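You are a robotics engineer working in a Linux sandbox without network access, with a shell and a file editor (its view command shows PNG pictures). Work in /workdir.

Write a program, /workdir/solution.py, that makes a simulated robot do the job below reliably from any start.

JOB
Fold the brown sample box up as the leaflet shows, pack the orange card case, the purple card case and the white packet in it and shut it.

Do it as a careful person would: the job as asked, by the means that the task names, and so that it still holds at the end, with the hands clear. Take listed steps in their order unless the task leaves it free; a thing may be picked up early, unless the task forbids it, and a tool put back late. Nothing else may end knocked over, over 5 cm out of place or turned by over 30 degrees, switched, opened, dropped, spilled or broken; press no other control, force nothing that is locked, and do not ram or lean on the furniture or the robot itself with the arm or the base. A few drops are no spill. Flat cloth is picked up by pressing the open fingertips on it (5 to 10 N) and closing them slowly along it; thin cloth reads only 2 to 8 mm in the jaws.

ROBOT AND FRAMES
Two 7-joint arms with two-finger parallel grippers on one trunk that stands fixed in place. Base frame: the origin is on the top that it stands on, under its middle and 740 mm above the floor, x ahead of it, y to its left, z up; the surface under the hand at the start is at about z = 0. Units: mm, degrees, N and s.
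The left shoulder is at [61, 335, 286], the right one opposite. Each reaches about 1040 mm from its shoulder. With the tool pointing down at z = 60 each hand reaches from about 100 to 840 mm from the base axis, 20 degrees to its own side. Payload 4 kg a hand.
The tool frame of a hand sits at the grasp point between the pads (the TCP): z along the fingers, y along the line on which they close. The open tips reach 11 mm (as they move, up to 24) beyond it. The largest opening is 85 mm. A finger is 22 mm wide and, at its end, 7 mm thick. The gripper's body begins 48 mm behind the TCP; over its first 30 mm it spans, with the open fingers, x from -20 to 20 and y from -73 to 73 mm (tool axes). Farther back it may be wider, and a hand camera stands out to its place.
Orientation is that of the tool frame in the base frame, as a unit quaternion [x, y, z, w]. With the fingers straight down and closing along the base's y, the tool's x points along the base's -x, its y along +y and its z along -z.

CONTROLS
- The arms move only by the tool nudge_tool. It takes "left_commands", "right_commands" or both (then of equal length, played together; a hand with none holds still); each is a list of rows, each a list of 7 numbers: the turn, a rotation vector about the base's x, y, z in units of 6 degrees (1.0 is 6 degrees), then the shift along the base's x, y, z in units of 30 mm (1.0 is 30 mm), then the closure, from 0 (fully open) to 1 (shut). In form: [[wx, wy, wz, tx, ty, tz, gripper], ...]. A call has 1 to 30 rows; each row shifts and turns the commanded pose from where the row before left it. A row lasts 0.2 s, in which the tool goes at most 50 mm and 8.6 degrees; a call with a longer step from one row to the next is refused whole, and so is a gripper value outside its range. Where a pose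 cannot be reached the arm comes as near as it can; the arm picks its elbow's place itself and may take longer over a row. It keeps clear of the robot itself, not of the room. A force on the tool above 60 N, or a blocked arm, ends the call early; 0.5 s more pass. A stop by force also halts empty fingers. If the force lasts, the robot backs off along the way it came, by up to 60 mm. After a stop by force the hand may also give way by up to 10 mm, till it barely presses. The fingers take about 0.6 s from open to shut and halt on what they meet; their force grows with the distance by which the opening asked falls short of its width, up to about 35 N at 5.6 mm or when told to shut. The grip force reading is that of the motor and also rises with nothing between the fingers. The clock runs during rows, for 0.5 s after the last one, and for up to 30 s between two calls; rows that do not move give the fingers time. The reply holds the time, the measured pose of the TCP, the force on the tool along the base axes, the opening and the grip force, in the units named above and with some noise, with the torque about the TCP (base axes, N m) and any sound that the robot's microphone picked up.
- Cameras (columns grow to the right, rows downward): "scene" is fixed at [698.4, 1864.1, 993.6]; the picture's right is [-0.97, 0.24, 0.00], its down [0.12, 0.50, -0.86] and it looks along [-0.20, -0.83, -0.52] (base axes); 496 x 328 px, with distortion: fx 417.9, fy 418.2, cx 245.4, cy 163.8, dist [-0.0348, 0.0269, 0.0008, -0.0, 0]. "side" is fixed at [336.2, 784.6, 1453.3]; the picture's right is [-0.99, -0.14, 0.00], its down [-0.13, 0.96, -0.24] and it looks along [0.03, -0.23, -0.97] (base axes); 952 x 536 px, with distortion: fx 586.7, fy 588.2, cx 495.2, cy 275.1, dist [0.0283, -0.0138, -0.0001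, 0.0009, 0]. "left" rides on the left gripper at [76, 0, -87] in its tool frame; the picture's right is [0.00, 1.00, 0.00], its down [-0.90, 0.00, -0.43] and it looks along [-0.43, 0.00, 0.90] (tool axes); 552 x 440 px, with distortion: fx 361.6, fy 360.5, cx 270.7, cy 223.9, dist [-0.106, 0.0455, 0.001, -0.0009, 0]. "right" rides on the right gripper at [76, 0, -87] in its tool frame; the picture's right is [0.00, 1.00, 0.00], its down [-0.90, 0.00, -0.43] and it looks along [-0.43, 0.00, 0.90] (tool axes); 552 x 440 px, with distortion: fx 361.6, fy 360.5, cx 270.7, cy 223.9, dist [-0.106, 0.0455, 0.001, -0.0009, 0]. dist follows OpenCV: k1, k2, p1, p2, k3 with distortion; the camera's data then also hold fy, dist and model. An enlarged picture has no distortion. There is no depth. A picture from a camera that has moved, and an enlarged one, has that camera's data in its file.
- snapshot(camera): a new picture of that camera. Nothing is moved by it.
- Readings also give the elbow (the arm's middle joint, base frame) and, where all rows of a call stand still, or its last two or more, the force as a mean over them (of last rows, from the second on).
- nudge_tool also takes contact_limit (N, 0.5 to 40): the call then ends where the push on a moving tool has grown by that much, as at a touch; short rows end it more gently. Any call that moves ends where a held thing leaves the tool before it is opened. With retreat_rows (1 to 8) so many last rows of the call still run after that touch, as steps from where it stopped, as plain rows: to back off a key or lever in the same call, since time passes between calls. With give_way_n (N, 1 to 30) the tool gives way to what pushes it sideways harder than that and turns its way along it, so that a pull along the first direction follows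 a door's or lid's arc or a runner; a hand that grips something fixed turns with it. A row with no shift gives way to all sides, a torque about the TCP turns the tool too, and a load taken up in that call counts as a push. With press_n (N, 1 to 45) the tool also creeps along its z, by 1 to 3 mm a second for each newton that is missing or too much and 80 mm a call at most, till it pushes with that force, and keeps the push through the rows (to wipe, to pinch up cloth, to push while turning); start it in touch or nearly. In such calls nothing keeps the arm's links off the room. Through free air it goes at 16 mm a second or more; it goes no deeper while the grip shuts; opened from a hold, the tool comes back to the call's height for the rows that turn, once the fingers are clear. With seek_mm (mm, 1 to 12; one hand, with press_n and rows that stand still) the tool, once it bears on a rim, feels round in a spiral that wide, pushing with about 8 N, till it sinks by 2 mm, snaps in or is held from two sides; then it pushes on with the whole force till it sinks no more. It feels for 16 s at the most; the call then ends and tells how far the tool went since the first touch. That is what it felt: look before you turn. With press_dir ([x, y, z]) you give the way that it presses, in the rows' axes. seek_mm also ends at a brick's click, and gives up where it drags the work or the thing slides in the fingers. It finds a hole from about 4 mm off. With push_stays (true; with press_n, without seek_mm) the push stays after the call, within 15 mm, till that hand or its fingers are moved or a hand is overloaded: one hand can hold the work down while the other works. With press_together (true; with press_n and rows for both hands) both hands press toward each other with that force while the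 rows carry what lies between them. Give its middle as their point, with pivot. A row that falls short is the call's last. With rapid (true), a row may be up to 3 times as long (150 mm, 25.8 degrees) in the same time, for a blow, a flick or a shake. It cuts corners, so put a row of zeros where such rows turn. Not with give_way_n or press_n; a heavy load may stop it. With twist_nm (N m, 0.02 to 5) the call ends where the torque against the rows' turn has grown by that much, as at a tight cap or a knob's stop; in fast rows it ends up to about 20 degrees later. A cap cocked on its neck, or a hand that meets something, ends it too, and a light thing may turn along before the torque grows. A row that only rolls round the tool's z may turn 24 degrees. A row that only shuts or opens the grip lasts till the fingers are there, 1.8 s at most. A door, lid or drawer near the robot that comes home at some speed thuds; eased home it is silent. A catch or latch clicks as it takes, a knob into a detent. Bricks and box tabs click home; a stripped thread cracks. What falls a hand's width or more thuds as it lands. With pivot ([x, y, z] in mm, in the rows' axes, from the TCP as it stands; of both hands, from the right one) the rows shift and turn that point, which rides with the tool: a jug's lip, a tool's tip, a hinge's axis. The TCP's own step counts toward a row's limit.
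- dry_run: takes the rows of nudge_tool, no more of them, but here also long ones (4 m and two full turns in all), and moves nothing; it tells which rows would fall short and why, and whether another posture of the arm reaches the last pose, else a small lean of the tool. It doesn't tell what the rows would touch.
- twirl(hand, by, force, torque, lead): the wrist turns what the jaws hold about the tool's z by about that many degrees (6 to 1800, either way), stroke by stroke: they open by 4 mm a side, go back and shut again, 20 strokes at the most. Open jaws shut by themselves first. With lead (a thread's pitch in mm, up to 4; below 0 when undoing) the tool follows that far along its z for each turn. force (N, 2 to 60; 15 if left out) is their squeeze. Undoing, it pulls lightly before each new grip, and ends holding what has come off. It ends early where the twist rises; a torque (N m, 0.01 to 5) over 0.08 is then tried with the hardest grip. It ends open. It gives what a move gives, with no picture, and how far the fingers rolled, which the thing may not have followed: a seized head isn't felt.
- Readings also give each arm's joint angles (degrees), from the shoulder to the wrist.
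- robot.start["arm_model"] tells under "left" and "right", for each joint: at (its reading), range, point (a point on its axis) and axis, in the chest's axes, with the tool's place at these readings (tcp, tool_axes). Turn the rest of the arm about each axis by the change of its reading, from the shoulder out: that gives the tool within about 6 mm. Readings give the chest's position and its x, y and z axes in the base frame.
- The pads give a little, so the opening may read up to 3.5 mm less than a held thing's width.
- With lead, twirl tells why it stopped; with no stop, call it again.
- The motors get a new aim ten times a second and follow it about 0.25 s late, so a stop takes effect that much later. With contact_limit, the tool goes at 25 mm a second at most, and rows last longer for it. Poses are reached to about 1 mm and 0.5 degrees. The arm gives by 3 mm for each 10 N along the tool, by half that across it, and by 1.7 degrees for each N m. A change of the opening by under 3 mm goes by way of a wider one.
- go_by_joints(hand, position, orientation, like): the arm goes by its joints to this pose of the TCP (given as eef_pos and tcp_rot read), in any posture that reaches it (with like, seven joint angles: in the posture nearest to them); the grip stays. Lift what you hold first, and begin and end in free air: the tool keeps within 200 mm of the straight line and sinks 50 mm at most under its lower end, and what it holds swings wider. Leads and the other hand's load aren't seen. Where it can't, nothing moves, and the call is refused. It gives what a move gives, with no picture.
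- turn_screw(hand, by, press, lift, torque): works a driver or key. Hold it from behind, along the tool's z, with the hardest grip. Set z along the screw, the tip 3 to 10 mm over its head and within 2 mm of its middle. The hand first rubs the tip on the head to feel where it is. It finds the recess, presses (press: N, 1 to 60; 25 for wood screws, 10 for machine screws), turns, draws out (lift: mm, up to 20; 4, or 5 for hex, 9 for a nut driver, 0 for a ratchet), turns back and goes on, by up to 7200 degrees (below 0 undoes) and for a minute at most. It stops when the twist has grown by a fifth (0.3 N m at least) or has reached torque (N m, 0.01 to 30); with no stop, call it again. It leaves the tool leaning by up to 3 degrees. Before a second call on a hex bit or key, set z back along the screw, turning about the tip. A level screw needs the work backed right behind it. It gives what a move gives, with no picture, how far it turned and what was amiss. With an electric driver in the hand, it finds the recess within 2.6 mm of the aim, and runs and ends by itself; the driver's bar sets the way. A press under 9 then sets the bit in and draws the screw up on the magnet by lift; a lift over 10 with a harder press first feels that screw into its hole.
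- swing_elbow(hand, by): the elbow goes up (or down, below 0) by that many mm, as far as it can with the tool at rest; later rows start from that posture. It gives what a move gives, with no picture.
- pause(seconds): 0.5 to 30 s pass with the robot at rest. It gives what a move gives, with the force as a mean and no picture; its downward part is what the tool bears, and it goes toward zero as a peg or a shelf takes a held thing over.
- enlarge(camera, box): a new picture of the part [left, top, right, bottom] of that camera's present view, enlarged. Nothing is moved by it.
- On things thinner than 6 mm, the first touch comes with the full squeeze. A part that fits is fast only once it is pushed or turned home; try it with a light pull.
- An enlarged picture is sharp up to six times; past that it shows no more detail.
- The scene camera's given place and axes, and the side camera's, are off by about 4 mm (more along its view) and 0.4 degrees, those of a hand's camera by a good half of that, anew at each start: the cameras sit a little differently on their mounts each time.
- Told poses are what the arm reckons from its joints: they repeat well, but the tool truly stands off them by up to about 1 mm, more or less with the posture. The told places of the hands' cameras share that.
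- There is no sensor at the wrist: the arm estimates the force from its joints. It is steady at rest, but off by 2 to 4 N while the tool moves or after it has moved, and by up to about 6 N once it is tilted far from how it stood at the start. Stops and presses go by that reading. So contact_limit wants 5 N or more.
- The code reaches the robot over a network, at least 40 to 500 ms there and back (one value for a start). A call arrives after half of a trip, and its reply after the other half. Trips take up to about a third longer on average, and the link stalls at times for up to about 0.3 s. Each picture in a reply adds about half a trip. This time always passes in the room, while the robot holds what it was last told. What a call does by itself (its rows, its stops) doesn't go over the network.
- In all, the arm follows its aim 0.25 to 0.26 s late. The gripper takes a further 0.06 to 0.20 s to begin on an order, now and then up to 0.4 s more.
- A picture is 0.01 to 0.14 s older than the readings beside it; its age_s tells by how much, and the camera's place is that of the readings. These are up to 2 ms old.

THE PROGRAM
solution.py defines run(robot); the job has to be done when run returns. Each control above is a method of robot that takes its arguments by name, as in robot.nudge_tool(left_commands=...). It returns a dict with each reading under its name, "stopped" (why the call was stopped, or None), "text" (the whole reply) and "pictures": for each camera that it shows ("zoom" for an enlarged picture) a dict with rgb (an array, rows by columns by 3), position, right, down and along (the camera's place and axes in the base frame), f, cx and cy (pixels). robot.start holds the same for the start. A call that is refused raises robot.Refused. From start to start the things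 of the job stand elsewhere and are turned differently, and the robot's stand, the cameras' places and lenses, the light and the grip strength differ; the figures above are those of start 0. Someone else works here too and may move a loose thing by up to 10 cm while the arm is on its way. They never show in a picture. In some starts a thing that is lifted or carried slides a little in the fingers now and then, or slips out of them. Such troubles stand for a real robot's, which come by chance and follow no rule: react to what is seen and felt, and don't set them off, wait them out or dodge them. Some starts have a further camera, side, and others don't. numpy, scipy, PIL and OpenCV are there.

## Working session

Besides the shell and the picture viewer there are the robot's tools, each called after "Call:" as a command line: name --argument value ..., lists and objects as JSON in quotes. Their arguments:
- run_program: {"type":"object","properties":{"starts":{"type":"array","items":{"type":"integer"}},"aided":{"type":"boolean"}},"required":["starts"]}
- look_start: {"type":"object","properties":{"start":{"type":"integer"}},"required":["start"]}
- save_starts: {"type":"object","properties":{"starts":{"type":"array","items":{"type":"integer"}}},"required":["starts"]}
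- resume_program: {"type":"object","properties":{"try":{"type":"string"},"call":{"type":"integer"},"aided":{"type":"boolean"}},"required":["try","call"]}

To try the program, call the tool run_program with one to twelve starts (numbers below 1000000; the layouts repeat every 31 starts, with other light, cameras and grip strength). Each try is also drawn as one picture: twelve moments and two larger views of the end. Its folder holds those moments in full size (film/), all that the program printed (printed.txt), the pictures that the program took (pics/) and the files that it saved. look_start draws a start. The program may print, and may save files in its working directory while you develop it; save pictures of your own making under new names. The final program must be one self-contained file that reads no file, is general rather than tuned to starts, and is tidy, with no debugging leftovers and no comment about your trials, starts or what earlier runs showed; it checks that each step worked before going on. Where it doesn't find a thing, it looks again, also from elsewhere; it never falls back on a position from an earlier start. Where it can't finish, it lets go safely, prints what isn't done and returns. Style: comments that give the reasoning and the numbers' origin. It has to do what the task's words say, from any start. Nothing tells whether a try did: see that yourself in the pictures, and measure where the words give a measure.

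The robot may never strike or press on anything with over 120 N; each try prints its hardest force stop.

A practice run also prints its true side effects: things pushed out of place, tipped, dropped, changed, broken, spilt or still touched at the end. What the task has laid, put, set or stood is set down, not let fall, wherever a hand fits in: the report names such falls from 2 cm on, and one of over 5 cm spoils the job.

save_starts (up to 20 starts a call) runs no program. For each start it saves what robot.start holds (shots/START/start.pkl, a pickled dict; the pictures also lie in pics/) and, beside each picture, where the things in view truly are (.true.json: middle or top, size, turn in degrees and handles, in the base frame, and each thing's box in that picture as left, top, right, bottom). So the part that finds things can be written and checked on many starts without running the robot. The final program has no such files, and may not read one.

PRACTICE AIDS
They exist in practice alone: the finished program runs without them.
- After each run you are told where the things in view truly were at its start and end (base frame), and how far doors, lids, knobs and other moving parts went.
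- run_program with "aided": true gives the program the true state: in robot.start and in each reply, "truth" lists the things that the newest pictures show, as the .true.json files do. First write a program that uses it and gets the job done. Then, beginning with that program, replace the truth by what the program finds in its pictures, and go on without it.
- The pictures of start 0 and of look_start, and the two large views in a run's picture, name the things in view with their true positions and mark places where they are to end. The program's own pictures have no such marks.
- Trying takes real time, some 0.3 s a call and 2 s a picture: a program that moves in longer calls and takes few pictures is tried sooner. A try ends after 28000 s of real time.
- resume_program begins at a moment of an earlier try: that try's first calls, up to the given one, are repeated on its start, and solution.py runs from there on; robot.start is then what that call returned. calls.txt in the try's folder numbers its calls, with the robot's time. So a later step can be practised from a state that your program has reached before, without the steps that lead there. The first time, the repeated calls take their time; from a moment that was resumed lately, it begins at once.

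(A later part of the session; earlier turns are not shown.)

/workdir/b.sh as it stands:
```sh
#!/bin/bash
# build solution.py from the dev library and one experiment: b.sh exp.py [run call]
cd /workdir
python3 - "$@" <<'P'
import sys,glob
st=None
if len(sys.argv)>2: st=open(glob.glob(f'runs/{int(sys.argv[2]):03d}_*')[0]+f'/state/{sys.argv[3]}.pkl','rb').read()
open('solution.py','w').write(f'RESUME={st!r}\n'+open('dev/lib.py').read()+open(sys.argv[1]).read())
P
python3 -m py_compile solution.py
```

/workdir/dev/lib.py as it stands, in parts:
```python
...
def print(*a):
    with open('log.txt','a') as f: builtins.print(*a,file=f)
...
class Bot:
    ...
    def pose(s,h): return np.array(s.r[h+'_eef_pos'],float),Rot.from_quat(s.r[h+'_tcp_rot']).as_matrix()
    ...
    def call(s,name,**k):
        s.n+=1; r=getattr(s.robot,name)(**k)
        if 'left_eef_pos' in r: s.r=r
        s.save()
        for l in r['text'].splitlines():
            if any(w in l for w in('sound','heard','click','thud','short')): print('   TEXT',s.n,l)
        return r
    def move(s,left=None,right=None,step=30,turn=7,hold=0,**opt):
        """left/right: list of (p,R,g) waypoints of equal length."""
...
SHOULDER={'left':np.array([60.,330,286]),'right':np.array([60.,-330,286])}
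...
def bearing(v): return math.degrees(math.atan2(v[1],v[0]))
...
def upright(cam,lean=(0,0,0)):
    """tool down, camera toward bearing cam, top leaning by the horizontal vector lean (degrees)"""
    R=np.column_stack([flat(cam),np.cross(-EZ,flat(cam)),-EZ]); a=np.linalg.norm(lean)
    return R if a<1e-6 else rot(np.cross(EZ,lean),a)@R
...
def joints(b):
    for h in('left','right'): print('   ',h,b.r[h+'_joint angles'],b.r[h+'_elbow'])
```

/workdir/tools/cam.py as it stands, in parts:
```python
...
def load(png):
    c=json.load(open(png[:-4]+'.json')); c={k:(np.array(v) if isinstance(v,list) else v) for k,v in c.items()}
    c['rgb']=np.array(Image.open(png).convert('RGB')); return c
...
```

View /workdir/tmp/leaflet.png

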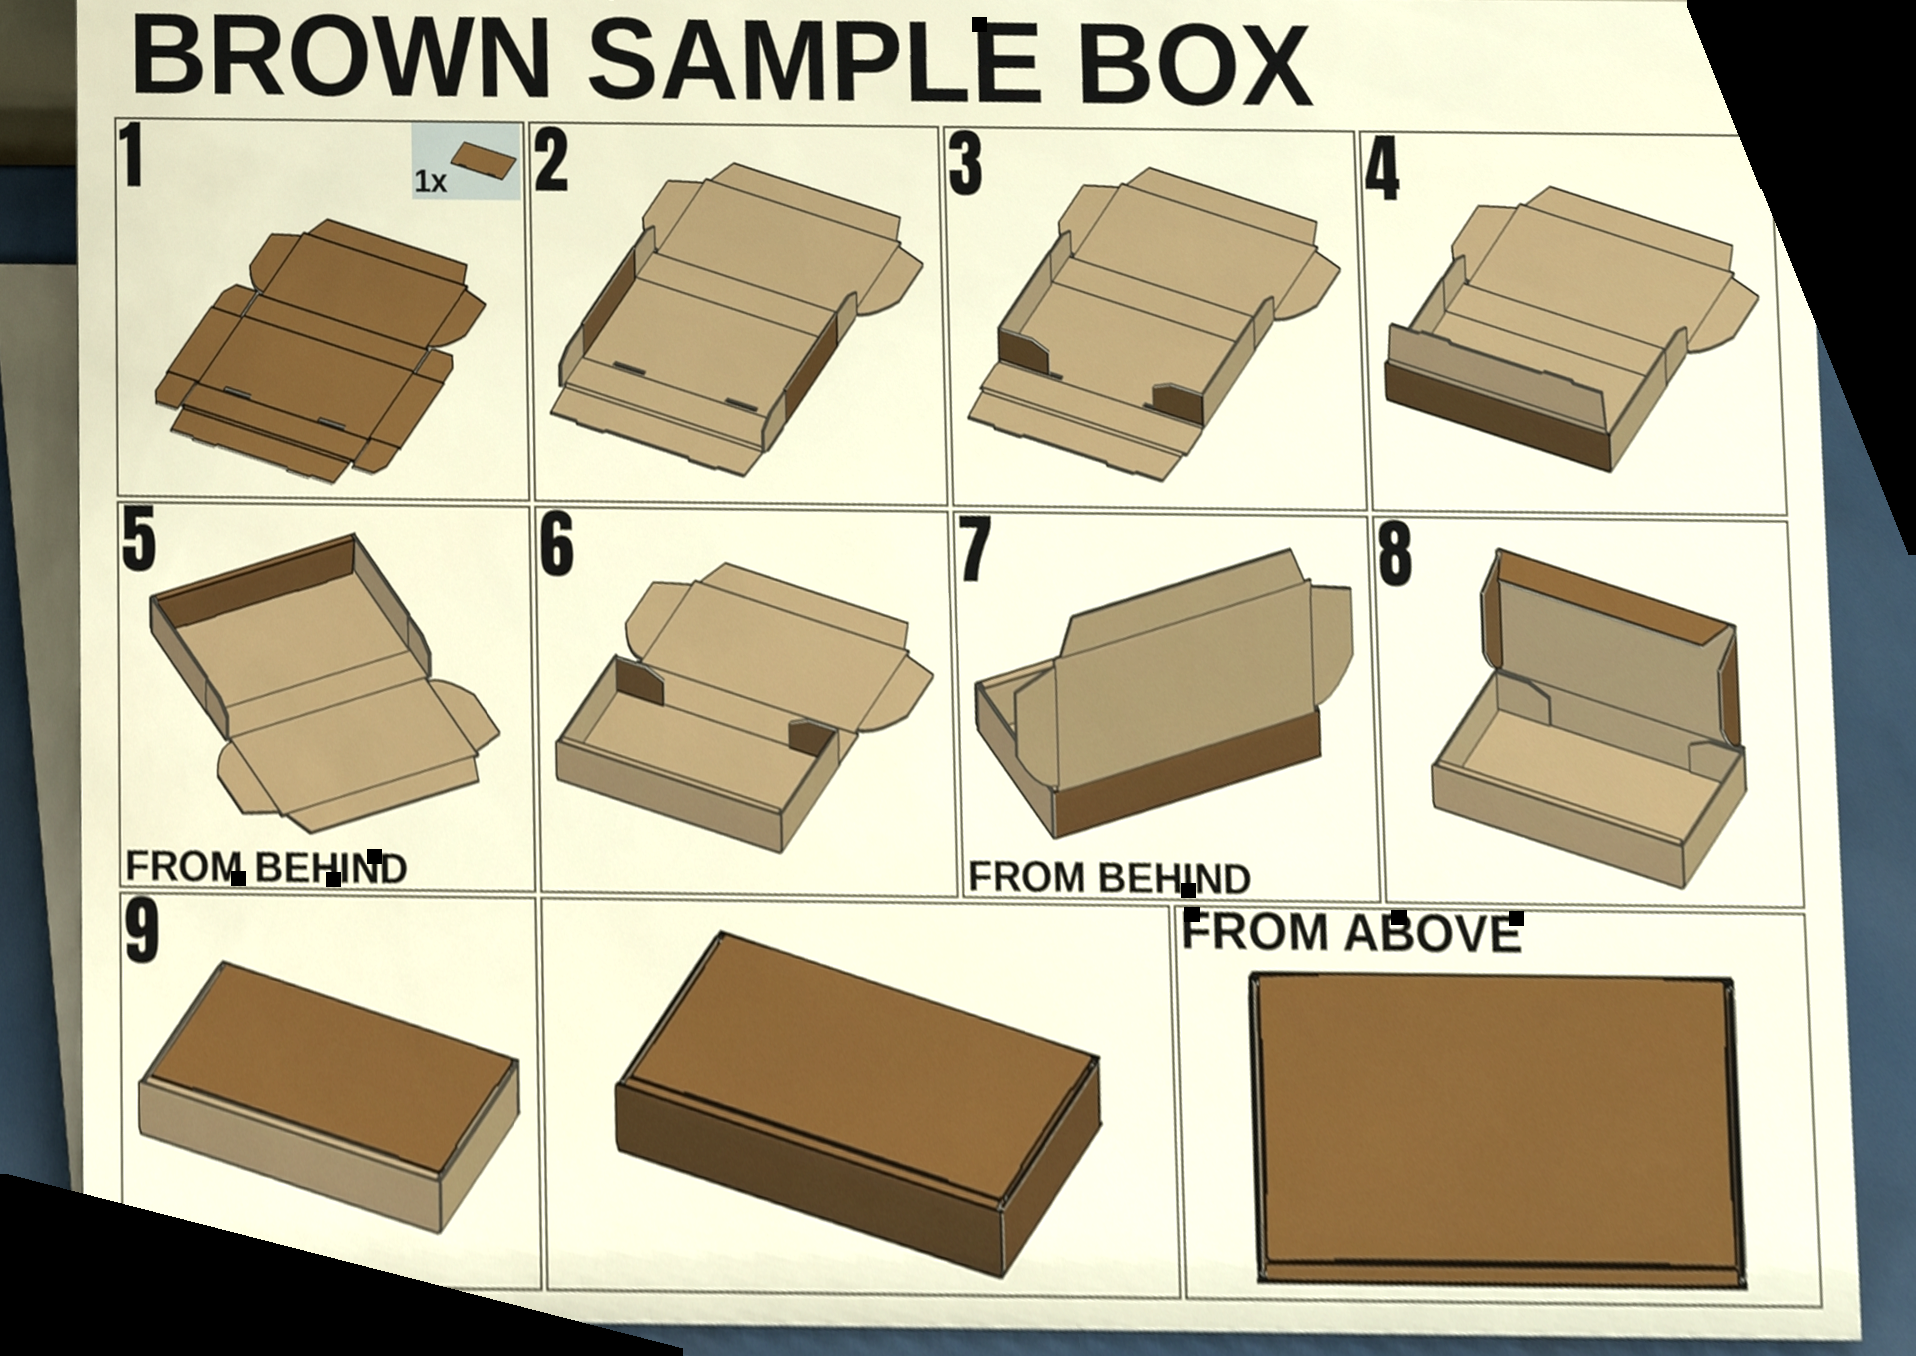

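View /workdir/tmp/blank.png

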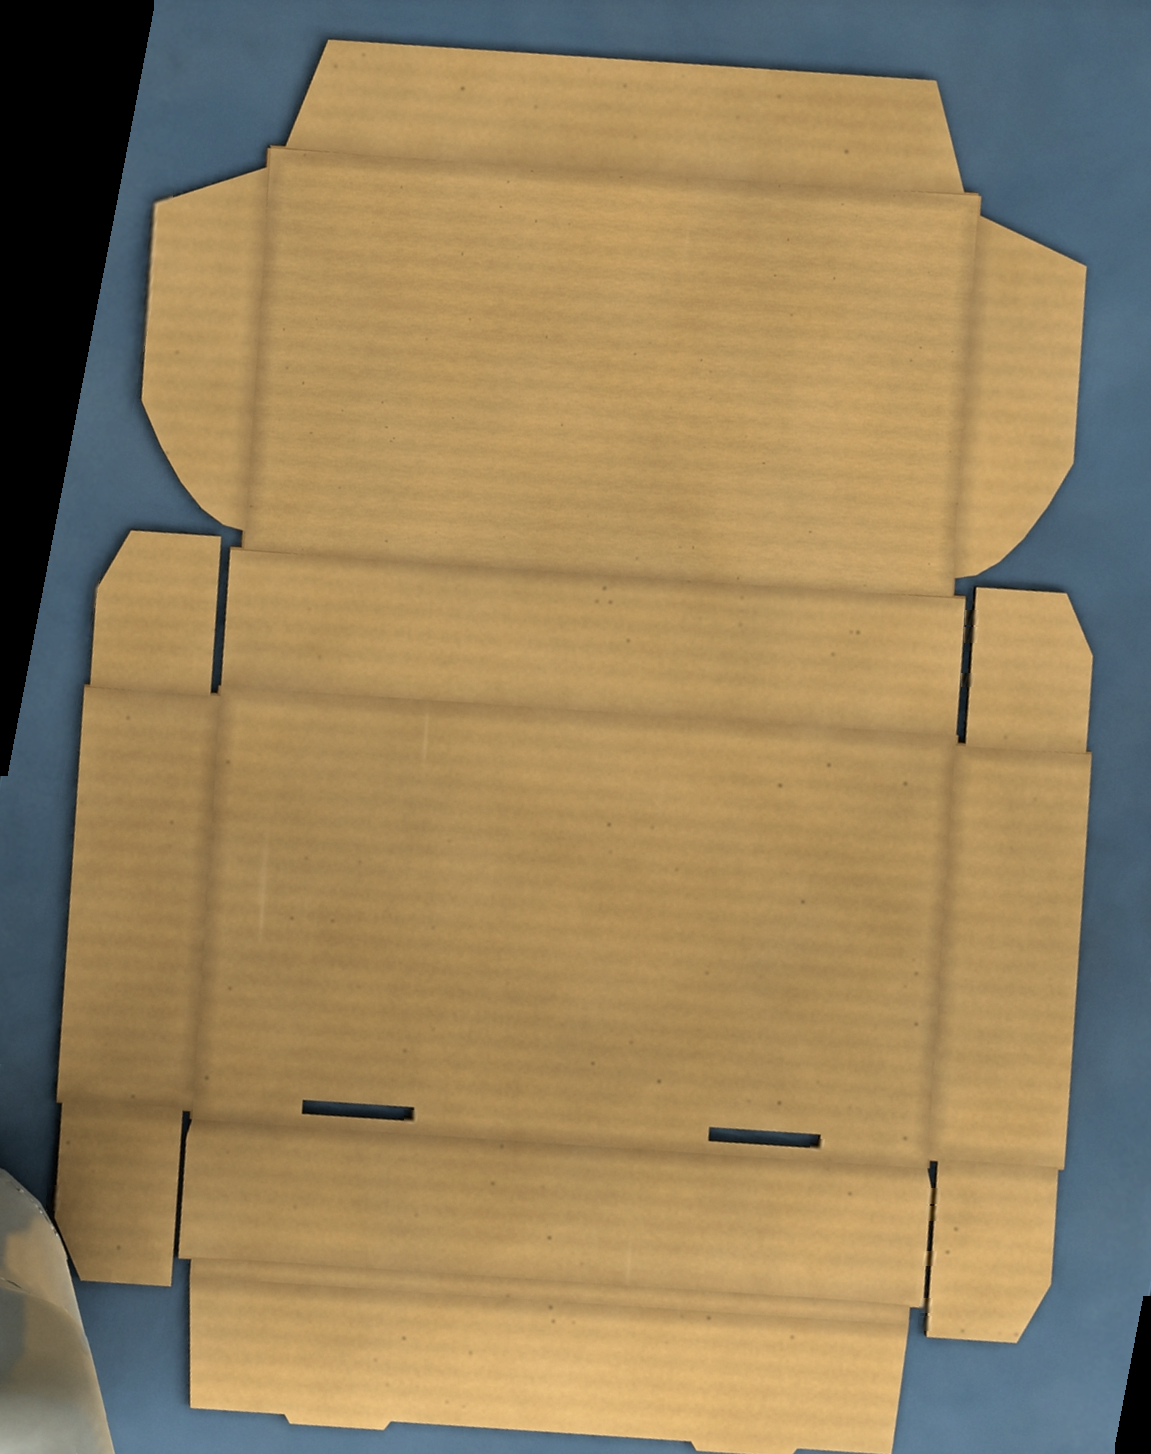

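View /workdir/tmp/tops.png

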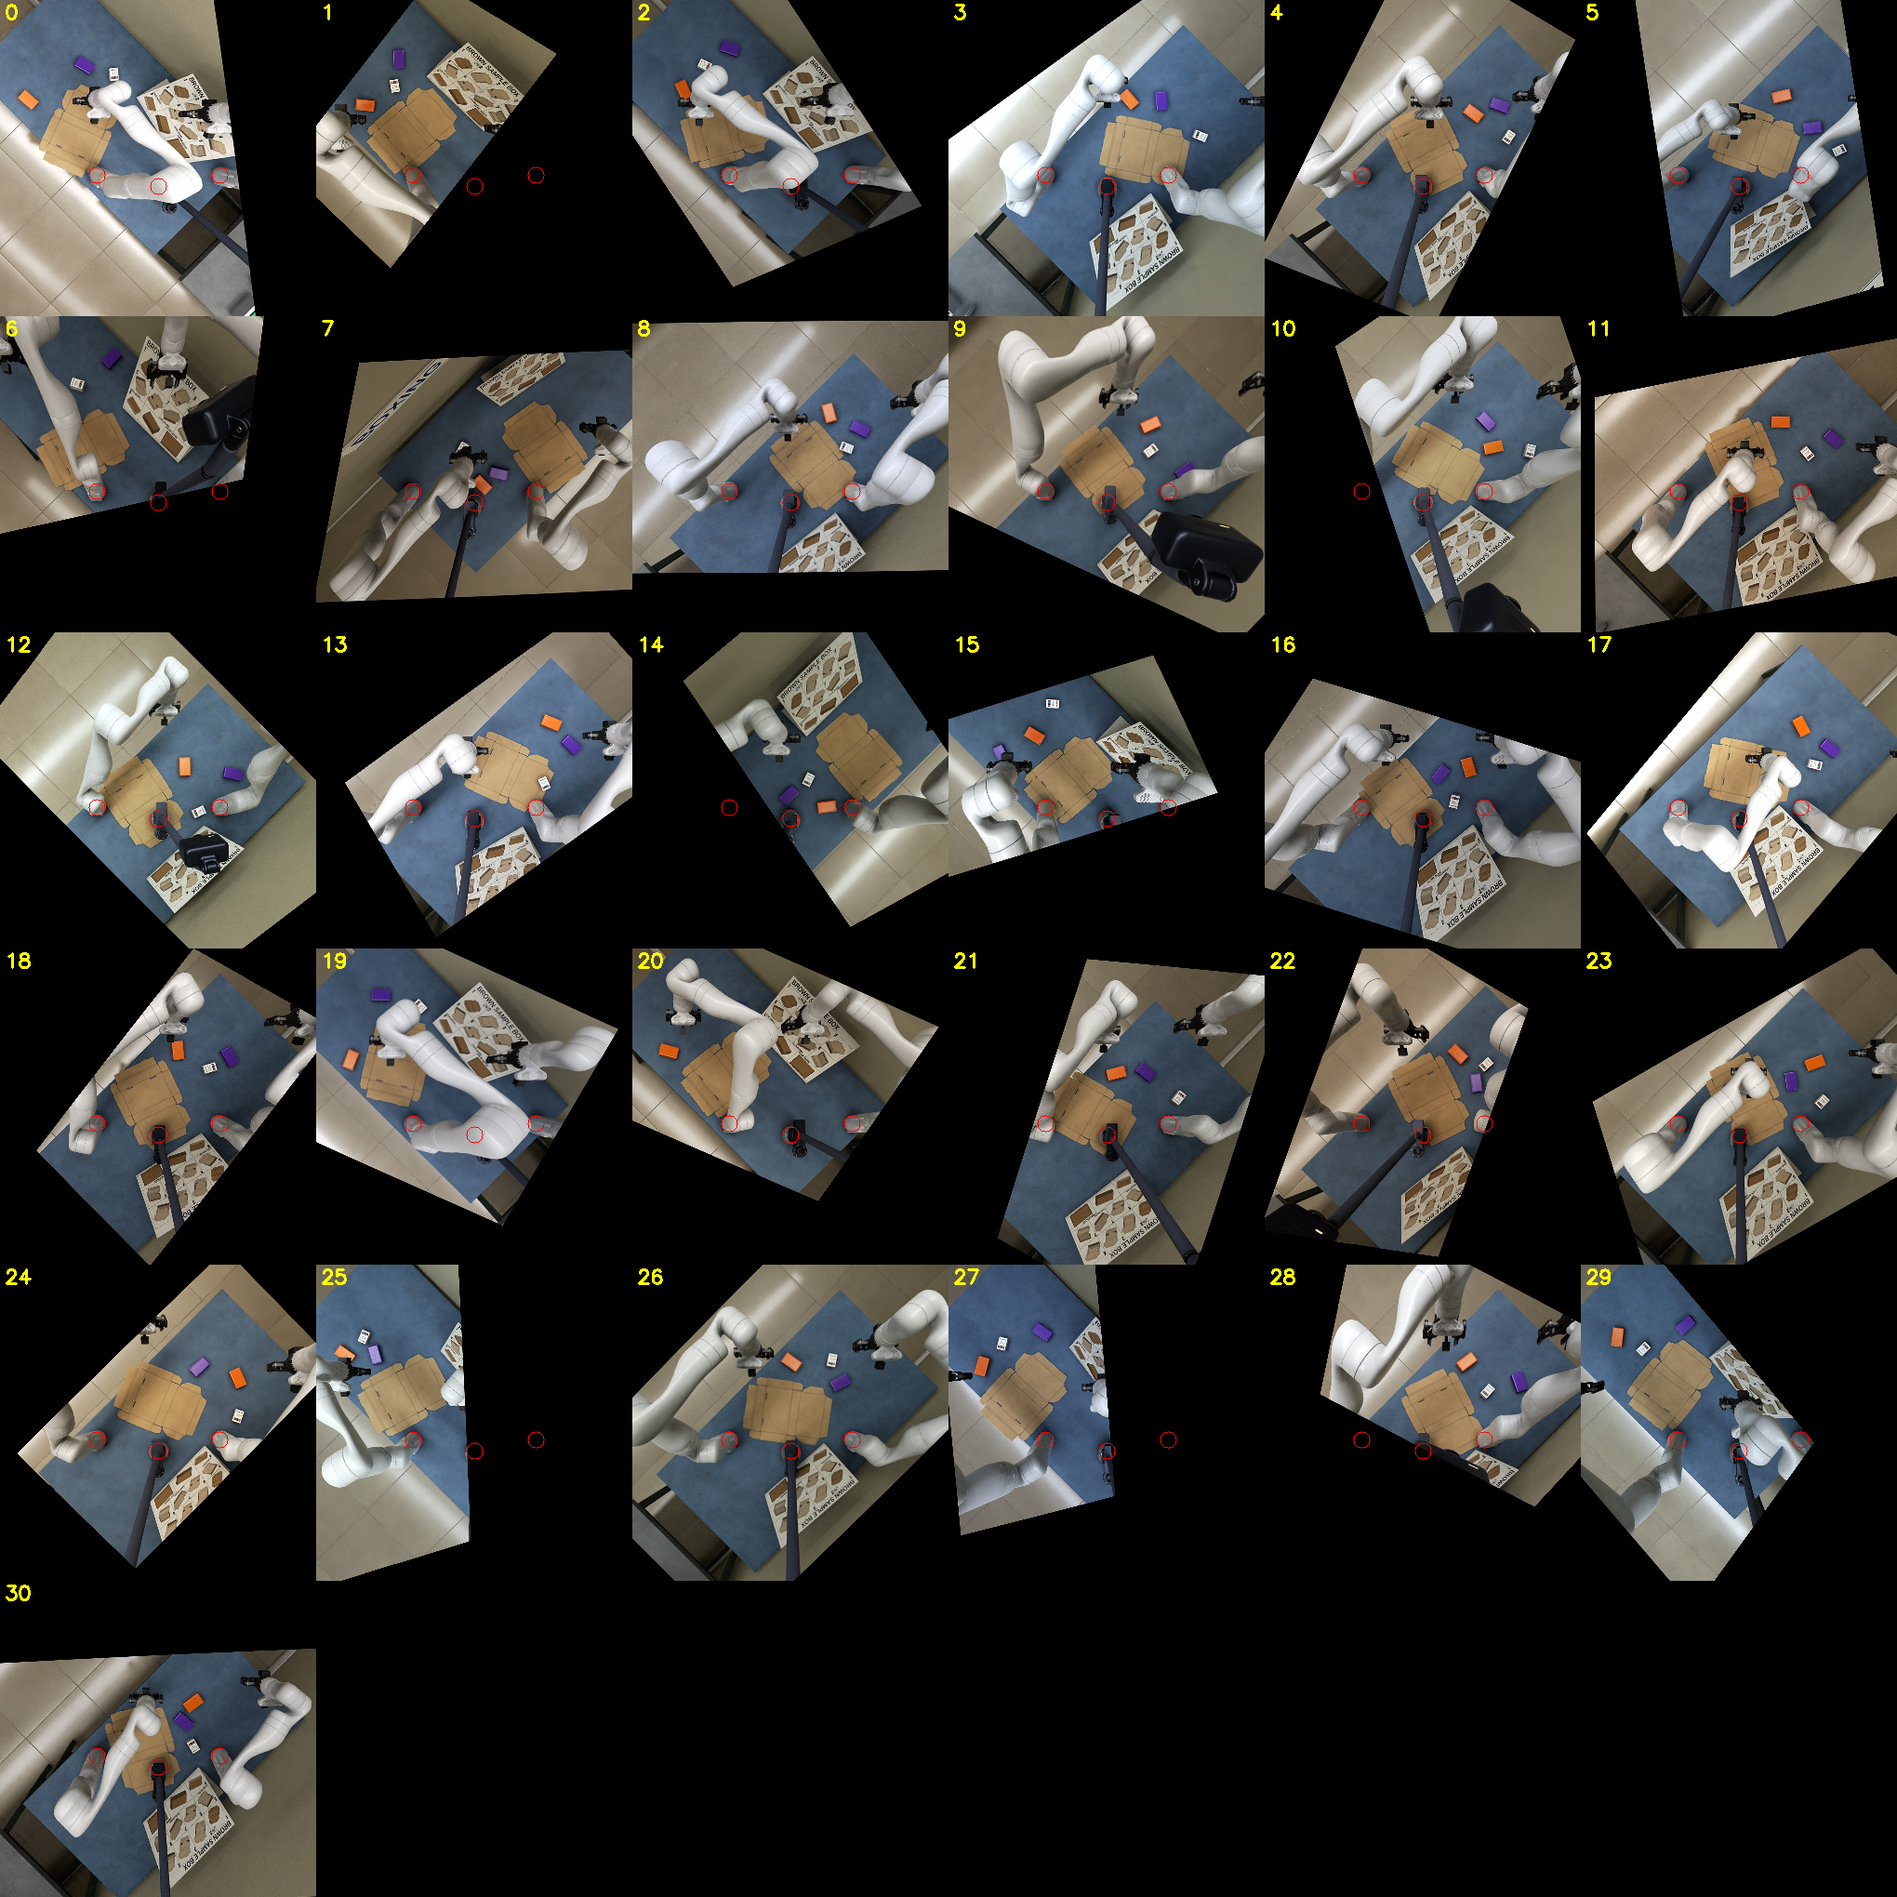

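```bash
cd /workdir; cat tools/survey.py tools/geom.py | head -80; ls shots/24 shots/24/pics; python3 -c "
import json
for t in json.load(open('shots/24/pics/000_side.true.json')): print(t)
" | head -40; python3 -c "
import pickle
s=pickle.load(open('shots/24/start.pkl','rb')); print(s.keys()); print(s['arm_model'])"; cat runs/016_start24/printed.txt; ls runs/016_start24
```

```text
import pickle, json, glob, numpy as np
from PIL import Image, ImageDraw
for s in range(31):
    d=pickle.load(open(f'shots/{s}/start.pkl','rb'))
    T={}
    for f in glob.glob(f'shots/{s}/pics/*.true.json'):
        for t in json.load(open(f))['things']: T[t['name']]=t
    def g(n): 
        t=T.get(n)
        return '-' if t is None else f"{[int(x) for x in t['centre'][:2]]} {[int(x) for x in t['size']]} y{t['yaw']:.0f}"
    print(s, list(d['pictures']), 'L',d['left_eef_pos'],'R',d['right_eef_pos'], 'chest',d['chest position'])
    print('    box',g('brown sample box'),'| or',g('orange card case'),'| pu',g('purple card case'),'| wh',g('white packet'),'| leaf',g('leaflet'))
    print('    other', [n for n in T if not n.startswith('brown') and n not in('orange card case','purple card case','white packet','leaflet')])
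import json,glob,numpy as np
from collections import defaultdict
acc=defaultdict(list); poses={}
for s in range(31):
    T={}
    for f in glob.glob(f'shots/{s}/pics/*.true.json'):
        for t in json.load(open(f))['things']: T[t['name']]=t
    b=T['brown sample box']; c=np.array(b['centre'][:2]); yaw=np.radians(b['yaw'])
    poses[s]=(T,c,yaw)
for it in range(5):
    acc=defaultdict(list)
    for s,(T,c,yaw) in poses.items():
        R=np.array([[np.cos(yaw),-np.sin(yaw)],[np.sin(yaw),np.cos(yaw)]])
        acc[('brown sample box','centre')].append((np.array(T['brown sample box']['centre'][:2])-c)@R)
        for n,t in T.items():
            if 'pivot' in t:
                for k in('centre','pivot'): acc[(n,k)].append((np.array(t[k][:2])-c)@R)
                if 'handles' in t: acc[(n,'h')].append((np.array(t['handles'][0][:2])-c)@R)
    M={k:np.mean(v,0) for k,v in acc.items()}
    for s,(T,c,yaw) in list(poses.items()):
        A=[];B=[]
        for (n,k),m in M.items():
            if n in T: A.append(m); B.append((T[n]['handles'][0] if k=='h' else T[n][k])[:2])
        A=np.array(A);B=np.array(B);a=A-A.mean(0);b=B-B.mean(0)
        yaw=np.arctan2((a[:,0]*b[:,1]-a[:,1]*b[:,0]).sum(),(a*b).sum())
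        R=np.array([[np.cos(yaw),-np.sin(yaw)],[np.sin(yaw),np.cos(yaw)]])
        poses[s]=(T,B.mean(0)-R@A.mean(0),yaw)
for k in sorted(M): print(k,M[k].round(1),np.std(acc[k],0).round(1),len(acc[k]))
json.dump({s:[*map(float,c),float(np.degrees(y))] for s,(T,c,y) in poses.items()},open('tools/poses.json','w'))
shots/24:
pics
start.pkl

shots/24/pics:
000_left.json
000_left.png
000_left.true.json
000_right.json
000_right.png
000_right.true.json
000_scene.json
000_scene.png
000_scene.true.json
000_side.json
000_side.png
000_side.true.json
time_s
things
dict_keys(['stopped', 'text', 'clock', 'left_eef_pos', 'left_tcp_rot', 'left_wrist_force', 'left_ft_torque', 'left_finger_gap', 'left_gripper_force', 'left_joint angles', 'left_elbow', 'right_eef_pos', 'right_tcp_rot', 'right_wrist_force', 'right_ft_torque', 'right_finger_gap', 'right_gripper_force', 'right_joint angles', 'right_elbow', 'chest position', 'chest axes', 'pictures', 'arm_model'])
{'left': {'at': [25.95, 40.56, -18.06, 51.69, 11.61, 89.18, 139.99], 'range': [[-175.0, 175.0], [-126.0, 126.0], [-175.0, 175.0], [2.0, 145.0], [-175.0, 175.0], [-117.0, 117.0], [-175.0, 175.0]], 'point': [[60.0, 330.0, -128.3], [62.4, 334.8, 0.0], [188.1, 280.7, 159.9], [307.1, 216.1, 321.0], [462.7, 77.2, 319.3], [543.7, 8.9, 317.8], [543.6, 8.8, 150.4]], 'axis': [[0.0, 0.0, -1.0], [0.4376, 0.8992, 0.0], [0.5846, -0.2845, 0.7598], [0.6278, 0.7518, -0.2016], [0.7656, -0.6432, -0.0141], [0.6432, 0.7657, -0.0003], [-0.0001, -0.0003, -1.0]], 'slides': [False, False, False, False, False, False, False], 'tcp': [543.5, 8.7, 8.3], 'tool_axes': [[-1.0, 0.0004, 0.0001], [0.0004, 1.0, -0.0003], [-0.0001, -0.0003, -1.0]]}, 'right': {'at': [1.2, 7.4, 35.16, 97.25, -4.33, 76.7, -145.28], 'range': [[-175.0, 175.0], [-126.0, 126.0], [-175.0, 175.0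], [2.0, 145.0], [-175.0, 175.0], [-117.0, 117.0], [-175.0, 175.0]], 'point': [[60.0, -330.0, -128.3], [60.1, -335.4, 0.0], [87.3, -341.2, 208.7], [118.0, -335.3, 416.8], [288.2, -445.7, 368.5], [373.0, -504.3, 344.2], [373.1, -504.3, 176.7]], 'axis': [[0.0, 0.0, 1.0], [-0.0209, 0.9998, 0.0], [-0.1288, -0.0027, -0.9917], [0.5539, 0.8293, -0.0742], [-0.7997, 0.5547, 0.2296], [0.5698, 0.8218, -0.0008], [0.0001, 0.0009, 1.0]], 'slides': [False, False, False, False, False, False, False], 'tcp': [373.1, -504.4, 34.7], 'tool_axes': [[-1.0, 0.0002, 0.0001], [0.0002, 1.0, -0.0009], [-0.0001, -0.0009, -1.0]]}}
calls.txt
film
film.png
log.txt
pics
printed.txt
solution.py
state
```

```bash
cd /workdir; python3 -c "
import json
for t in json.load(open('shots/24/pics/000_side.true.json'))['things']: print(t)
" | cut -c1-420 | head -8; grep -rh "fall short" runs/*/log.txt | head -5 | cut -c1-600; cat > dev/e9.py <<'E'
def run(robot):
    b=Bot(robot); t0=time.time()
    for h,s in(('left',1),('right',-1)):
        p,R=b.pose(h)
        b.move(**{h:[(p+[0,0,60],R,1)]})
    print('t',time.time()-t0,b.r['clock'])
    for h,s in(('left',1),('right',-1)):
        p=np.array([330,330*s+s*100.,330]); R=upright(bearing(p-SHOULDER[h]))
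        try:
            r=b.call('go_by_joints',hand=h,position=p.tolist(),orientation=Rot.from_matrix(R).as_quat().tolist())
            print(r['text'])
        except robot.Refused as e: print('refused',e)
        b.cmd[h][:2]=b.pose(h)
        print('t',time.time()-t0,b.r['clock']); joints(b)
    b.call('pause',seconds=20); print('t',time.time()-t0,b.r['clock'])
    b.call('snapshot',camera='scene'); print('t',time.time()-t0,b.r['clock'])
E
./b.sh dev/e9.py
```

```text
{'name': 'brown sample box', 'centre': [283.0, 50.0, 2.0], 'size': [243.0, 143.0, 3.0], 'yaw': 157.0, 'tilt': 0, 'foot_top_z': [0.0, 3.0], 'box': [438, 293, 608, 430]}
{'name': 'orange card case', 'centre': [385.0, -416.0, 9.0], 'size': [59.0, 99.0, 18.0], 'yaw': -66.0, 'tilt': 0, 'foot_top_z': [0.0, 18.0], 'box': [246, 168, 305, 240]}
{'name': 'brown sample box inside', 'top': [282.0, 49.0, 3.0], 'size': [216.0, 106.0], 'yaw': 157.0}
{'name': 'purple card case', 'centre': [445.0, -213.0, 9.0], 'size': [59.0, 99.0, 18.0], 'yaw': 43.0, 'tilt': 0, 'foot_top_z': [0.0, 18.0], 'box': [307, 299, 371, 339]}
{'name': 'white packet', 'centre': [183.0, -417.0, 10.0], 'size': [44.0, 66.0, 20.0], 'yaw': -108.0, 'tilt': 0, 'foot_top_z': [0.0, 20.0], 'box': [338, 93, 388, 138]}
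{'name': 'brown sample box left front ear', 'centre': [453.0, 84.0, 2.0], 'handles': [[453.0, 108.0, 2.0]], 'moves': 'turns', 'axis': [0.92, -0.39, 0.0], 'pivot': [443.0, 57.0, 2.0], 'now': -0.0, 'shut_open': [90.0, 0.0], 'box': [447, 429, 482, 468]}
{'name': 'brown sample box left side', 'centre': [416.0, -6.0, 2.0], 'moves': 'turns', 'axis': [-0.39, -0.92, 0.0], 'pivot': [395.0, 3.0, 2.0], 'now': 0.0, 'shut_open': [90.0, 0.0], 'box': [414, 351, 470, 439]}
{'name': 'brown sample box left back ear', 'centre': [379.0, -92.0, 2.0], 'handles': [[364.0, -106.0, 2.0]], 'moves': 'turns', 'axis': [-0.92, 0.39, 0.0], 'pivot': [390.0, -69.0, 2.0], 'now': 0.0, 'shut_open': [90.0, 0.0], 'box': [407, 323, 438, 361]}
dict_keys(['stopped', 'text', 'right hand would fall short', 'pictures'])
right hand would fall short: row 9, 10, 11, 12, 13, 14, 15, 16, 17, 18, 19, 20, 21 (row 9: the arm would meet the robot's body; short by 6.0 mm and 0.0 degrees; no clear posture reaches the last pose from here)
mast 0 30 ["right hand would fall short: row 9, 10, 11, 12, 13, 14, 15, 16, 17, 18, 19, 20, 21 (row 9: the arm would meet the robot's body; short by 6.0 mm and 0.0 degrees; no clear posture reaches the last pose from here)"]
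mast 0 250 ["right hand would fall short: row 8, 9, 10, 11, 12, 13, 14, 15, 16, 17, 18, 19, 20, 21 (row 8: the arm would meet the robot's body; short by 16.0 mm and 0.0 degrees; no clear posture reaches the last pose from here; it does with the tool turned by [-30.0, 0.0, 0.0] degrees about the base axes)"]
leftbase 0 ['right hand would fall short: row 1, 2, 3, 4, 5, 6, 7, 8, 9, 10, 11, 12, 13, 14, 15, 16, 17, 18, 19, 20, 21 (row 1: joint 6, 7 at its end (1 is at the shoulder); short by 45.0 mm and 1.0 degrees; no clear posture reaches the last pose from here)']
```

Call:
run_program --starts '[24,0,7,12]' --aided true

```text
start 24: the program ran to its end; ended at 39 s after 6 calls; force stops 0; side effects: none; picture: runs/017_start24/film.png
truly, at the start (base frame, mm): brown sample box middle [283.0, 50.0, 2.0], turned 157.0 degrees; orange card case middle [385.0, -416.0, 9.0], turned -66.0 degrees; brown sample box inside top [282.0, 49.0, 3.0], turned 157.0 degrees; purple card case middle [445.0, -213.0, 9.0], turned 43.0 degrees; white packet middle [183.0, -417.0, 10.0], turned -108.0 degrees; brown sample box left front ear middle [453.0, 84.0, 2.0], turned to -0.0 degrees (shut 90.0, open 0.0); brown sample box left side middle [416.0, -6.0, 2.0], turned to 0.0 degrees (shut 90.0, open 0.0); brown sample box left back ear middle [379.0, -92.0, 2.0], turned to 0.0 degrees (shut 90.0, open 0.0); brown sample box front wall middle [319.0, 137.0, 2.0], turned to -0.0 degrees (shut 90.0, open 0.0); brown sample box wall top middle [329.0, 161.0, 2.0], turned to -0.0 degrees (shut 90.0, open 0.0); brown sample box inner wall middle [339.0, 184.0, 2.0], turned to -0.0 degrees (shut 90.0, open 0.0); brown sample box left lid wing middle [334.0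, -173.0, 2.0], turned to 0.0 degrees (shut 90.0, open 0.0); brown sample box back wall middle [246.0, -37.0, 2.0], turned to -0.0 degrees (shut 90.0, open 0.0)
truly, at the end (base frame, mm): brown sample box middle [283.0, 50.0, 2.0], turned 157.0 degrees; orange card case middle [385.0, -416.0, 9.0], turned -66.0 degrees; brown sample box inside top [282.0, 49.0, 3.0], turned 157.0 degrees; purple card case middle [445.0, -213.0, 9.0], turned 43.0 degrees; white packet middle [183.0, -417.0, 10.0], turned -108.0 degrees; brown sample box inner wall middle [339.0, 184.0, 2.0], turned to -0.0 degrees (shut 90.0, open 0.0); brown sample box left lid wing middle [334.0, -173.0, 2.0], turned to 0.0 degrees (shut 90.0, open 0.0); brown sample box wall top middle [329.0, 161.0, 2.0], turned to -0.0 degrees (shut 90.0, open 0.0); brown sample box right front ear middle [187.0, 195.0, 2.0], turned to -0.0 degrees (shut 90.0, open 0.0); brown sample box lid flap middle [179.0, -197.0, 2.0], turned to 0.0 degrees (shut 90.0, open 0.0); brown sample box front wall middle [319.0, 137.0, 2.0], turned to -0.0 degrees (shut 90.0, open 0.0)
truly, parts that move: brown sample box left front ear turns from 90 (shut) to 0 (open) degrees: -0 at the start, -0 to -0 on the way, -0 at the end; brown sample box left side turns from 90 (shut) to 0 (open) degrees: 0 at the start, 0 to 0 on the way, 0 at the end; brown sample box left back ear turns from 90 (shut) to 0 (open) degrees: 0 at the start, 0 to 0 on the way, 0 at the end; brown sample box front wall turns from 90 (shut) to 0 (open) degrees: -0 at the start, -0 to -0 on the way, -0 at the end; brown sample box wall top turns from 90 (shut) to 0 (open) degrees: -0 at the start, -0 to -0 on the way, -0 at the end; brown sample box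 inner wall turns from 90 (shut) to 0 (open) degrees: -0 at the start, -0 to -0 on the way, -0 at the end; brown sample box left lid wing turns from 90 (shut) to 0 (open) degrees: 0 at the start, 0 to 0 on the way, 0 at the end; brown sample box back wall turns from 90 (shut) to 0 (open) degrees: -0 at the start, -0 to -0 on the way, -0 at the end

start 0: the program ran to its end; ended at 36 s after 6 calls; force stops 0; side effects: none; picture: runs/017_start0/film.png
truly, at the start (base frame, mm): brown sample box middle [246.0, 448.0, 2.0], turned -115.0 degrees; orange card case middle [462.0, 703.0, 9.0], turned 139.0 degrees; brown sample box inside top [247.0, 447.0, 3.0], turned -115.0 degrees; purple card case middle [647.0, 402.0, 9.0], turned -30.0 degrees; white packet middle [598.0, 247.0, 10.0], turned -86.0 degrees; leaflet middle [349.0, -71.0, 133.0], turned -148.0 degrees; brown sample box left lid wing middle [471.0, 492.0, 2.0], turned to 0.0 degrees (shut 90.0, open 0.0); brown sample box lid middle [412.0, 371.0, 2.0], turned to -0.0 degrees (shut 90.0, open 0.0); brown sample box left back ear middle [391.0, 540.0, 2.0], turned to 0.0 degrees (shut 90.0, open 0.0); brown sample box back wall middle [331.0, 409.0, 2.0], turned to -0.0 degrees (shut 90.0, open 0.0); brown sample box lid flap middle [489.0, 336.0, 2.0], turned to 0.0 degrees (shut 90.0, open 0.0); brown sample box left side middle [306.0, 579.0, 2.0], turned to 0.0 degrees (shut 90.0, open 0.0); brown sample box right lid wing middle [358.0, 248.0, 2.0], turned to 0.0 degrees (shut 90.0, open 0.0); brown sample box right back ear middle [270.0, 278.0, 2.0], turned to 0.0 degrees (shut 90.0, open 0.0); brown sample box left front ear middle [218.0, 619.0, 2.0], turned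 to -0.0 degrees (shut 90.0, open 0.0); brown sample box front wall middle [160.0, 488.0, 2.0], turned to -0.0 degrees (shut 90.0, open 0.0)
truly, at the end (base frame, mm): brown sample box middle [246.0, 448.0, 2.0], turned -115.0 degrees; orange card case middle [462.0, 703.0, 9.0], turned 139.0 degrees; brown sample box inside top [247.0, 447.0, 3.0], turned -115.0 degrees; purple card case middle [647.0, 402.0, 9.0], turned -30.0 degrees; white packet middle [598.0, 247.0, 10.0], turned -86.0 degrees; leaflet middle [349.0, -71.0, 133.0], turned -148.0 degrees; brown sample box back wall middle [331.0, 409.0, 2.0], turned to -0.0 degrees (shut 90.0, open 0.0); brown sample box lid middle [412.0, 371.0, 2.0], turned to -0.0 degrees (shut 90.0, open 0.0); brown sample box left back ear middle [391.0, 540.0, 2.0], turned to 0.0 degrees (shut 90.0, open 0.0); brown sample box left side middle [306.0, 579.0, 2.0], turned to 0.0 degrees (shut 90.0, open 0.0); brown sample box left lid wing middle [471.0, 492.0, 2.0], turned to 0.0 degrees (shut 90.0, open 0.0); brown sample box right back ear middle [270.0, 278.0, 2.0], turned to 0.0 degrees (shut 90.0, open 0.0); brown sample box front wall middle [160.0, 488.0, 2.0], turned to -0.0 degrees (shut 90.0, open 0.0); brown sample box right side middle [185.0, 317.0, 2.0], turned to 0.0 degrees (shut 90.0, open 0.0); brown sample box right lid wing middle [358.0, 248.0, 2.0], turned to 0.0 degrees (shut 90.0, open 0.0); brown sample box lid flap middle [489.0, 336.0, 2.0], turned to 0.0 degrees (shut 90.0, open 0.0)
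truly, parts that move: brown sample box left lid wing turns from 90 (shut) to 0 (open) degrees: 0 at the start, 0 to 0 on the way, 0 at the end; brown sample box lid turns from 90 (shut) to 0 (open) degrees: -0 at the start, -0 to -0 on the way, -0 at the end; brown sample box left back ear turns from 90 (shut) to 0 (open) degrees: 0 at the start, 0 to 0 on the way, 0 at the end; brown sample box back wall turns from 90 (shut) to 0 (open) degrees: -0 at the start, -0 to -0 on the way, -0 at the end; brown sample box lid flap turns from 90 (shut) to 0 (open) degrees: 0 at the start, 0 to 0 on the way, 0 at the end; brown sample box left side turns from 90 (shut) to 0 (open) degrees: 0 at the start, 0 to 0 on the way, 0 at the end; brown sample box right lid wing turns from 90 (shut) to 0 (open) degrees: 0 at the start, 0 to 0 on the way, 0 at the end; brown sample box right back ear turns from 90 (shut) to 0 (open) degrees: 0 at the start, 0 to 0 on the way, 0 at the end

start 7: the program ran to its end; ended at 36 s after 6 calls; force stops 0; side effects: none; picture: runs/017_start7/film.png
truly, at the start (base frame, mm): brown sample box middle [259.0, -411.0, 2.0], turned -54.0 degrees; orange card case middle [107.0, -51.0, 9.0], turned -44.0 degrees; brown sample box inside top [261.0, -410.0, 3.0], turned -54.0 degrees; purple card case middle [166.0, -138.0, 9.0], turned -13.0 degrees; white packet middle [299.0, 54.0, 10.0], turned -118.0 degrees; brown sample box right back ear middle [420.0, -472.0, 2.0], turned to 0.0 degrees (shut 90.0, open 0.0); brown sample box right side middle [344.0, -528.0, 2.0], turned to 0.0 degrees (shut 90.0, open 0.0); brown sample box right lid wing middle [489.0, -410.0, 2.0], turned to 0.0 degrees (shut 90.0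, open 0.0); brown sample box left lid wing middle [331.0, -193.0, 2.0], turned to 0.0 degrees (shut 90.0, open 0.0); brown sample box right front ear middle [266.0, -584.0, 2.0], turned to -0.0 degrees (shut 90.0, open 0.0); brown sample box back wall middle [336.0, -356.0, 2.0], turned to -0.0 degrees (shut 90.0, open 0.0); brown sample box left back ear middle [250.0, -239.0, 2.0], turned to 0.0 degrees (shut 90.0, open 0.0); brown sample box lid flap middle [476.0, -253.0, 2.0], turned to 0.0 degrees (shut 90.0, open 0.0); brown sample box lid middle [408.0, -303.0, 2.0], turned to -0.0 degrees (shut 90.0, open 0.0); brown sample box front wall middle [183.0, -466.0, 2.0], turned to -0.0 degrees (shut 90.0, open 0.0); leaflet middle [720.0, -263.0, 133.0], turned -55.0 degrees
truly, at the end (base frame, mm): brown sample box middle [259.0, -411.0, 2.0], turned -54.0 degrees; orange card case middle [107.0, -51.0, 9.0], turned -44.0 degrees; brown sample box inside top [261.0, -410.0, 3.0], turned -54.0 degrees; purple card case middle [166.0, -138.0, 9.0], turned -13.0 degrees; white packet middle [299.0, 54.0, 10.0], turned -118.0 degrees; brown sample box back wall middle [336.0, -356.0, 2.0], turned to -0.0 degrees (shut 90.0, open 0.0); brown sample box right side middle [344.0, -528.0, 2.0], turned to 0.0 degrees (shut 90.0, open 0.0); brown sample box right back ear middle [420.0, -472.0, 2.0], turned to 0.0 degrees (shut 90.0, open 0.0); brown sample box lid middle [408.0, -303.0, 2.0], turned to -0.0 degrees (shut 90.0, open 0.0); brown sample box front wall middle [183.0, -466.0, 2.0], turned to -0.0 degrees (shut 90.0, open 0.0); brown sample box right lid wing middle [489.0, -410.0, 2.0], turned to 0.0 degrees (shut 90.0, open 0.0); brown sample box right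 front ear middle [266.0, -584.0, 2.0], turned to -0.0 degrees (shut 90.0, open 0.0); brown sample box wall top middle [162.0, -481.0, 2.0], turned to -0.0 degrees (shut 90.0, open 0.0); brown sample box inner wall middle [141.0, -496.0, 2.0], turned to -0.0 degrees (shut 90.0, open 0.0); brown sample box left side middle [175.0, -294.0, 2.0], turned to 0.0 degrees (shut 90.0, open 0.0); brown sample box left back ear middle [250.0, -239.0, 2.0], turned to 0.0 degrees (shut 90.0, open 0.0)
truly, parts that move: brown sample box right back ear turns from 90 (shut) to 0 (open) degrees: 0 at the start, 0 to 0 on the way, 0 at the end; brown sample box right side turns from 90 (shut) to 0 (open) degrees: 0 at the start, 0 to 0 on the way, 0 at the end; brown sample box right lid wing turns from 90 (shut) to 0 (open) degrees: 0 at the start, 0 to 0 on the way, 0 at the end; brown sample box left lid wing turns from 90 (shut) to 0 (open) degrees: 0 at the start, 0 to 0 on the way, 0 at the end; brown sample box right front ear turns from 90 (shut) to 0 (open) degrees: -0 at the start, -0 to -0 on the way, -0 at the end; brown sample box back wall turns from 90 (shut) to 0 (open) degrees: -0 at the start, -0 to -0 on the way, -0 at the end; brown sample box left back ear turns from 90 (shut) to 0 (open) degrees: 0 at the start, 0 to 0 on the way, 0 at the end; brown sample box lid flap turns from 90 (shut) to 0 (open) degrees: 0 at the start, 0 to 0 on the way, 0 at the end

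start 12: the program ran to its end; ended at 39 s after 6 calls; force stops 0; side effects: none; picture: runs/017_start12/film.png
truly, at the start (base frame, mm): brown sample box middle [131.0, 122.0, 2.0], turned 124.0 degrees; orange card case middle [273.0, -137.0, 9.0], turned -88.0 degrees; brown sample box inside top [130.0, 121.0, 3.0], turned 124.0 degrees; purple card case middle [234.0, -395.0, 9.0], turned -13.0 degrees; white packet middle [32.0, -211.0, 10.0], turned -155.0 degrees; brown sample box left front ear middle [292.0, 56.0, 2.0], turned to -0.0 degrees (shut 90.0, open 0.0); brown sample box left side middle [212.0, 2.0, 2.0], turned to 0.0 degrees (shut 90.0, open 0.0); brown sample box inner wall middle [252.0, 203.0, 2.0], turned to -0.0 degrees (shut 90.0, open 0.0); brown sample box wall top middle [231.0, 189.0, 2.0], turned to -0.0 degrees (shut 90.0, open 0.0); brown sample box front wall middle [210.0, 175.0, 2.0], turned to -0.0 degrees (shut 90.0, open 0.0); brown sample box left back ear middle [134.0, -49.0, 2.0], turned to 0.0 degrees (shut 90.0, open 0.0)
truly, at the end (base frame, mm): brown sample box middle [131.0, 122.0, 2.0], turned 124.0 degrees; orange card case middle [273.0, -137.0, 9.0], turned -88.0 degrees; brown sample box inside top [130.0, 121.0, 3.0], turned 124.0 degrees; purple card case middle [234.0, -395.0, 9.0], turned -13.0 degrees; white packet middle [32.0, -211.0, 10.0], turned -155.0 degrees; brown sample box right front ear middle [132.0, 296.0, 2.0], turned to -0.0 degrees (shut 90.0, open 0.0); brown sample box inner wall middle [252.0, 203.0, 2.0], turned to -0.0 degrees (shut 90.0, open 0.0); brown sample box wall top middle [231.0, 189.0, 2.0], turned to -0.0 degrees (shut 90.0, open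 0.0); brown sample box front wall middle [210.0, 175.0, 2.0], turned to -0.0 degrees (shut 90.0, open 0.0)
truly, parts that move: brown sample box left front ear turns from 90 (shut) to 0 (open) degrees: -0 at the start, -0 to -0 on the way, -0 at the end; brown sample box left side turns from 90 (shut) to 0 (open) degrees: 0 at the start, 0 to 0 on the way, 0 at the end; brown sample box inner wall turns from 90 (shut) to 0 (open) degrees: -0 at the start, -0 to -0 on the way, -0 at the end; brown sample box wall top turns from 90 (shut) to 0 (open) degrees: -0 at the start, -0 to -0 on the way, -0 at the end; brown sample box front wall turns from 90 (shut) to 0 (open) degrees: -0 at the start, -0 to -0 on the way, -0 at the end; brown sample box left back ear turns from 90 (shut) to 0 (open) degrees: 0 at the start, 0 to 0 on the way, 0 at the end; brown sample box right front ear turns from 90 (shut) to 0 (open) degrees: -0 at the start, -0 to -0 on the way, -0 at the end
```

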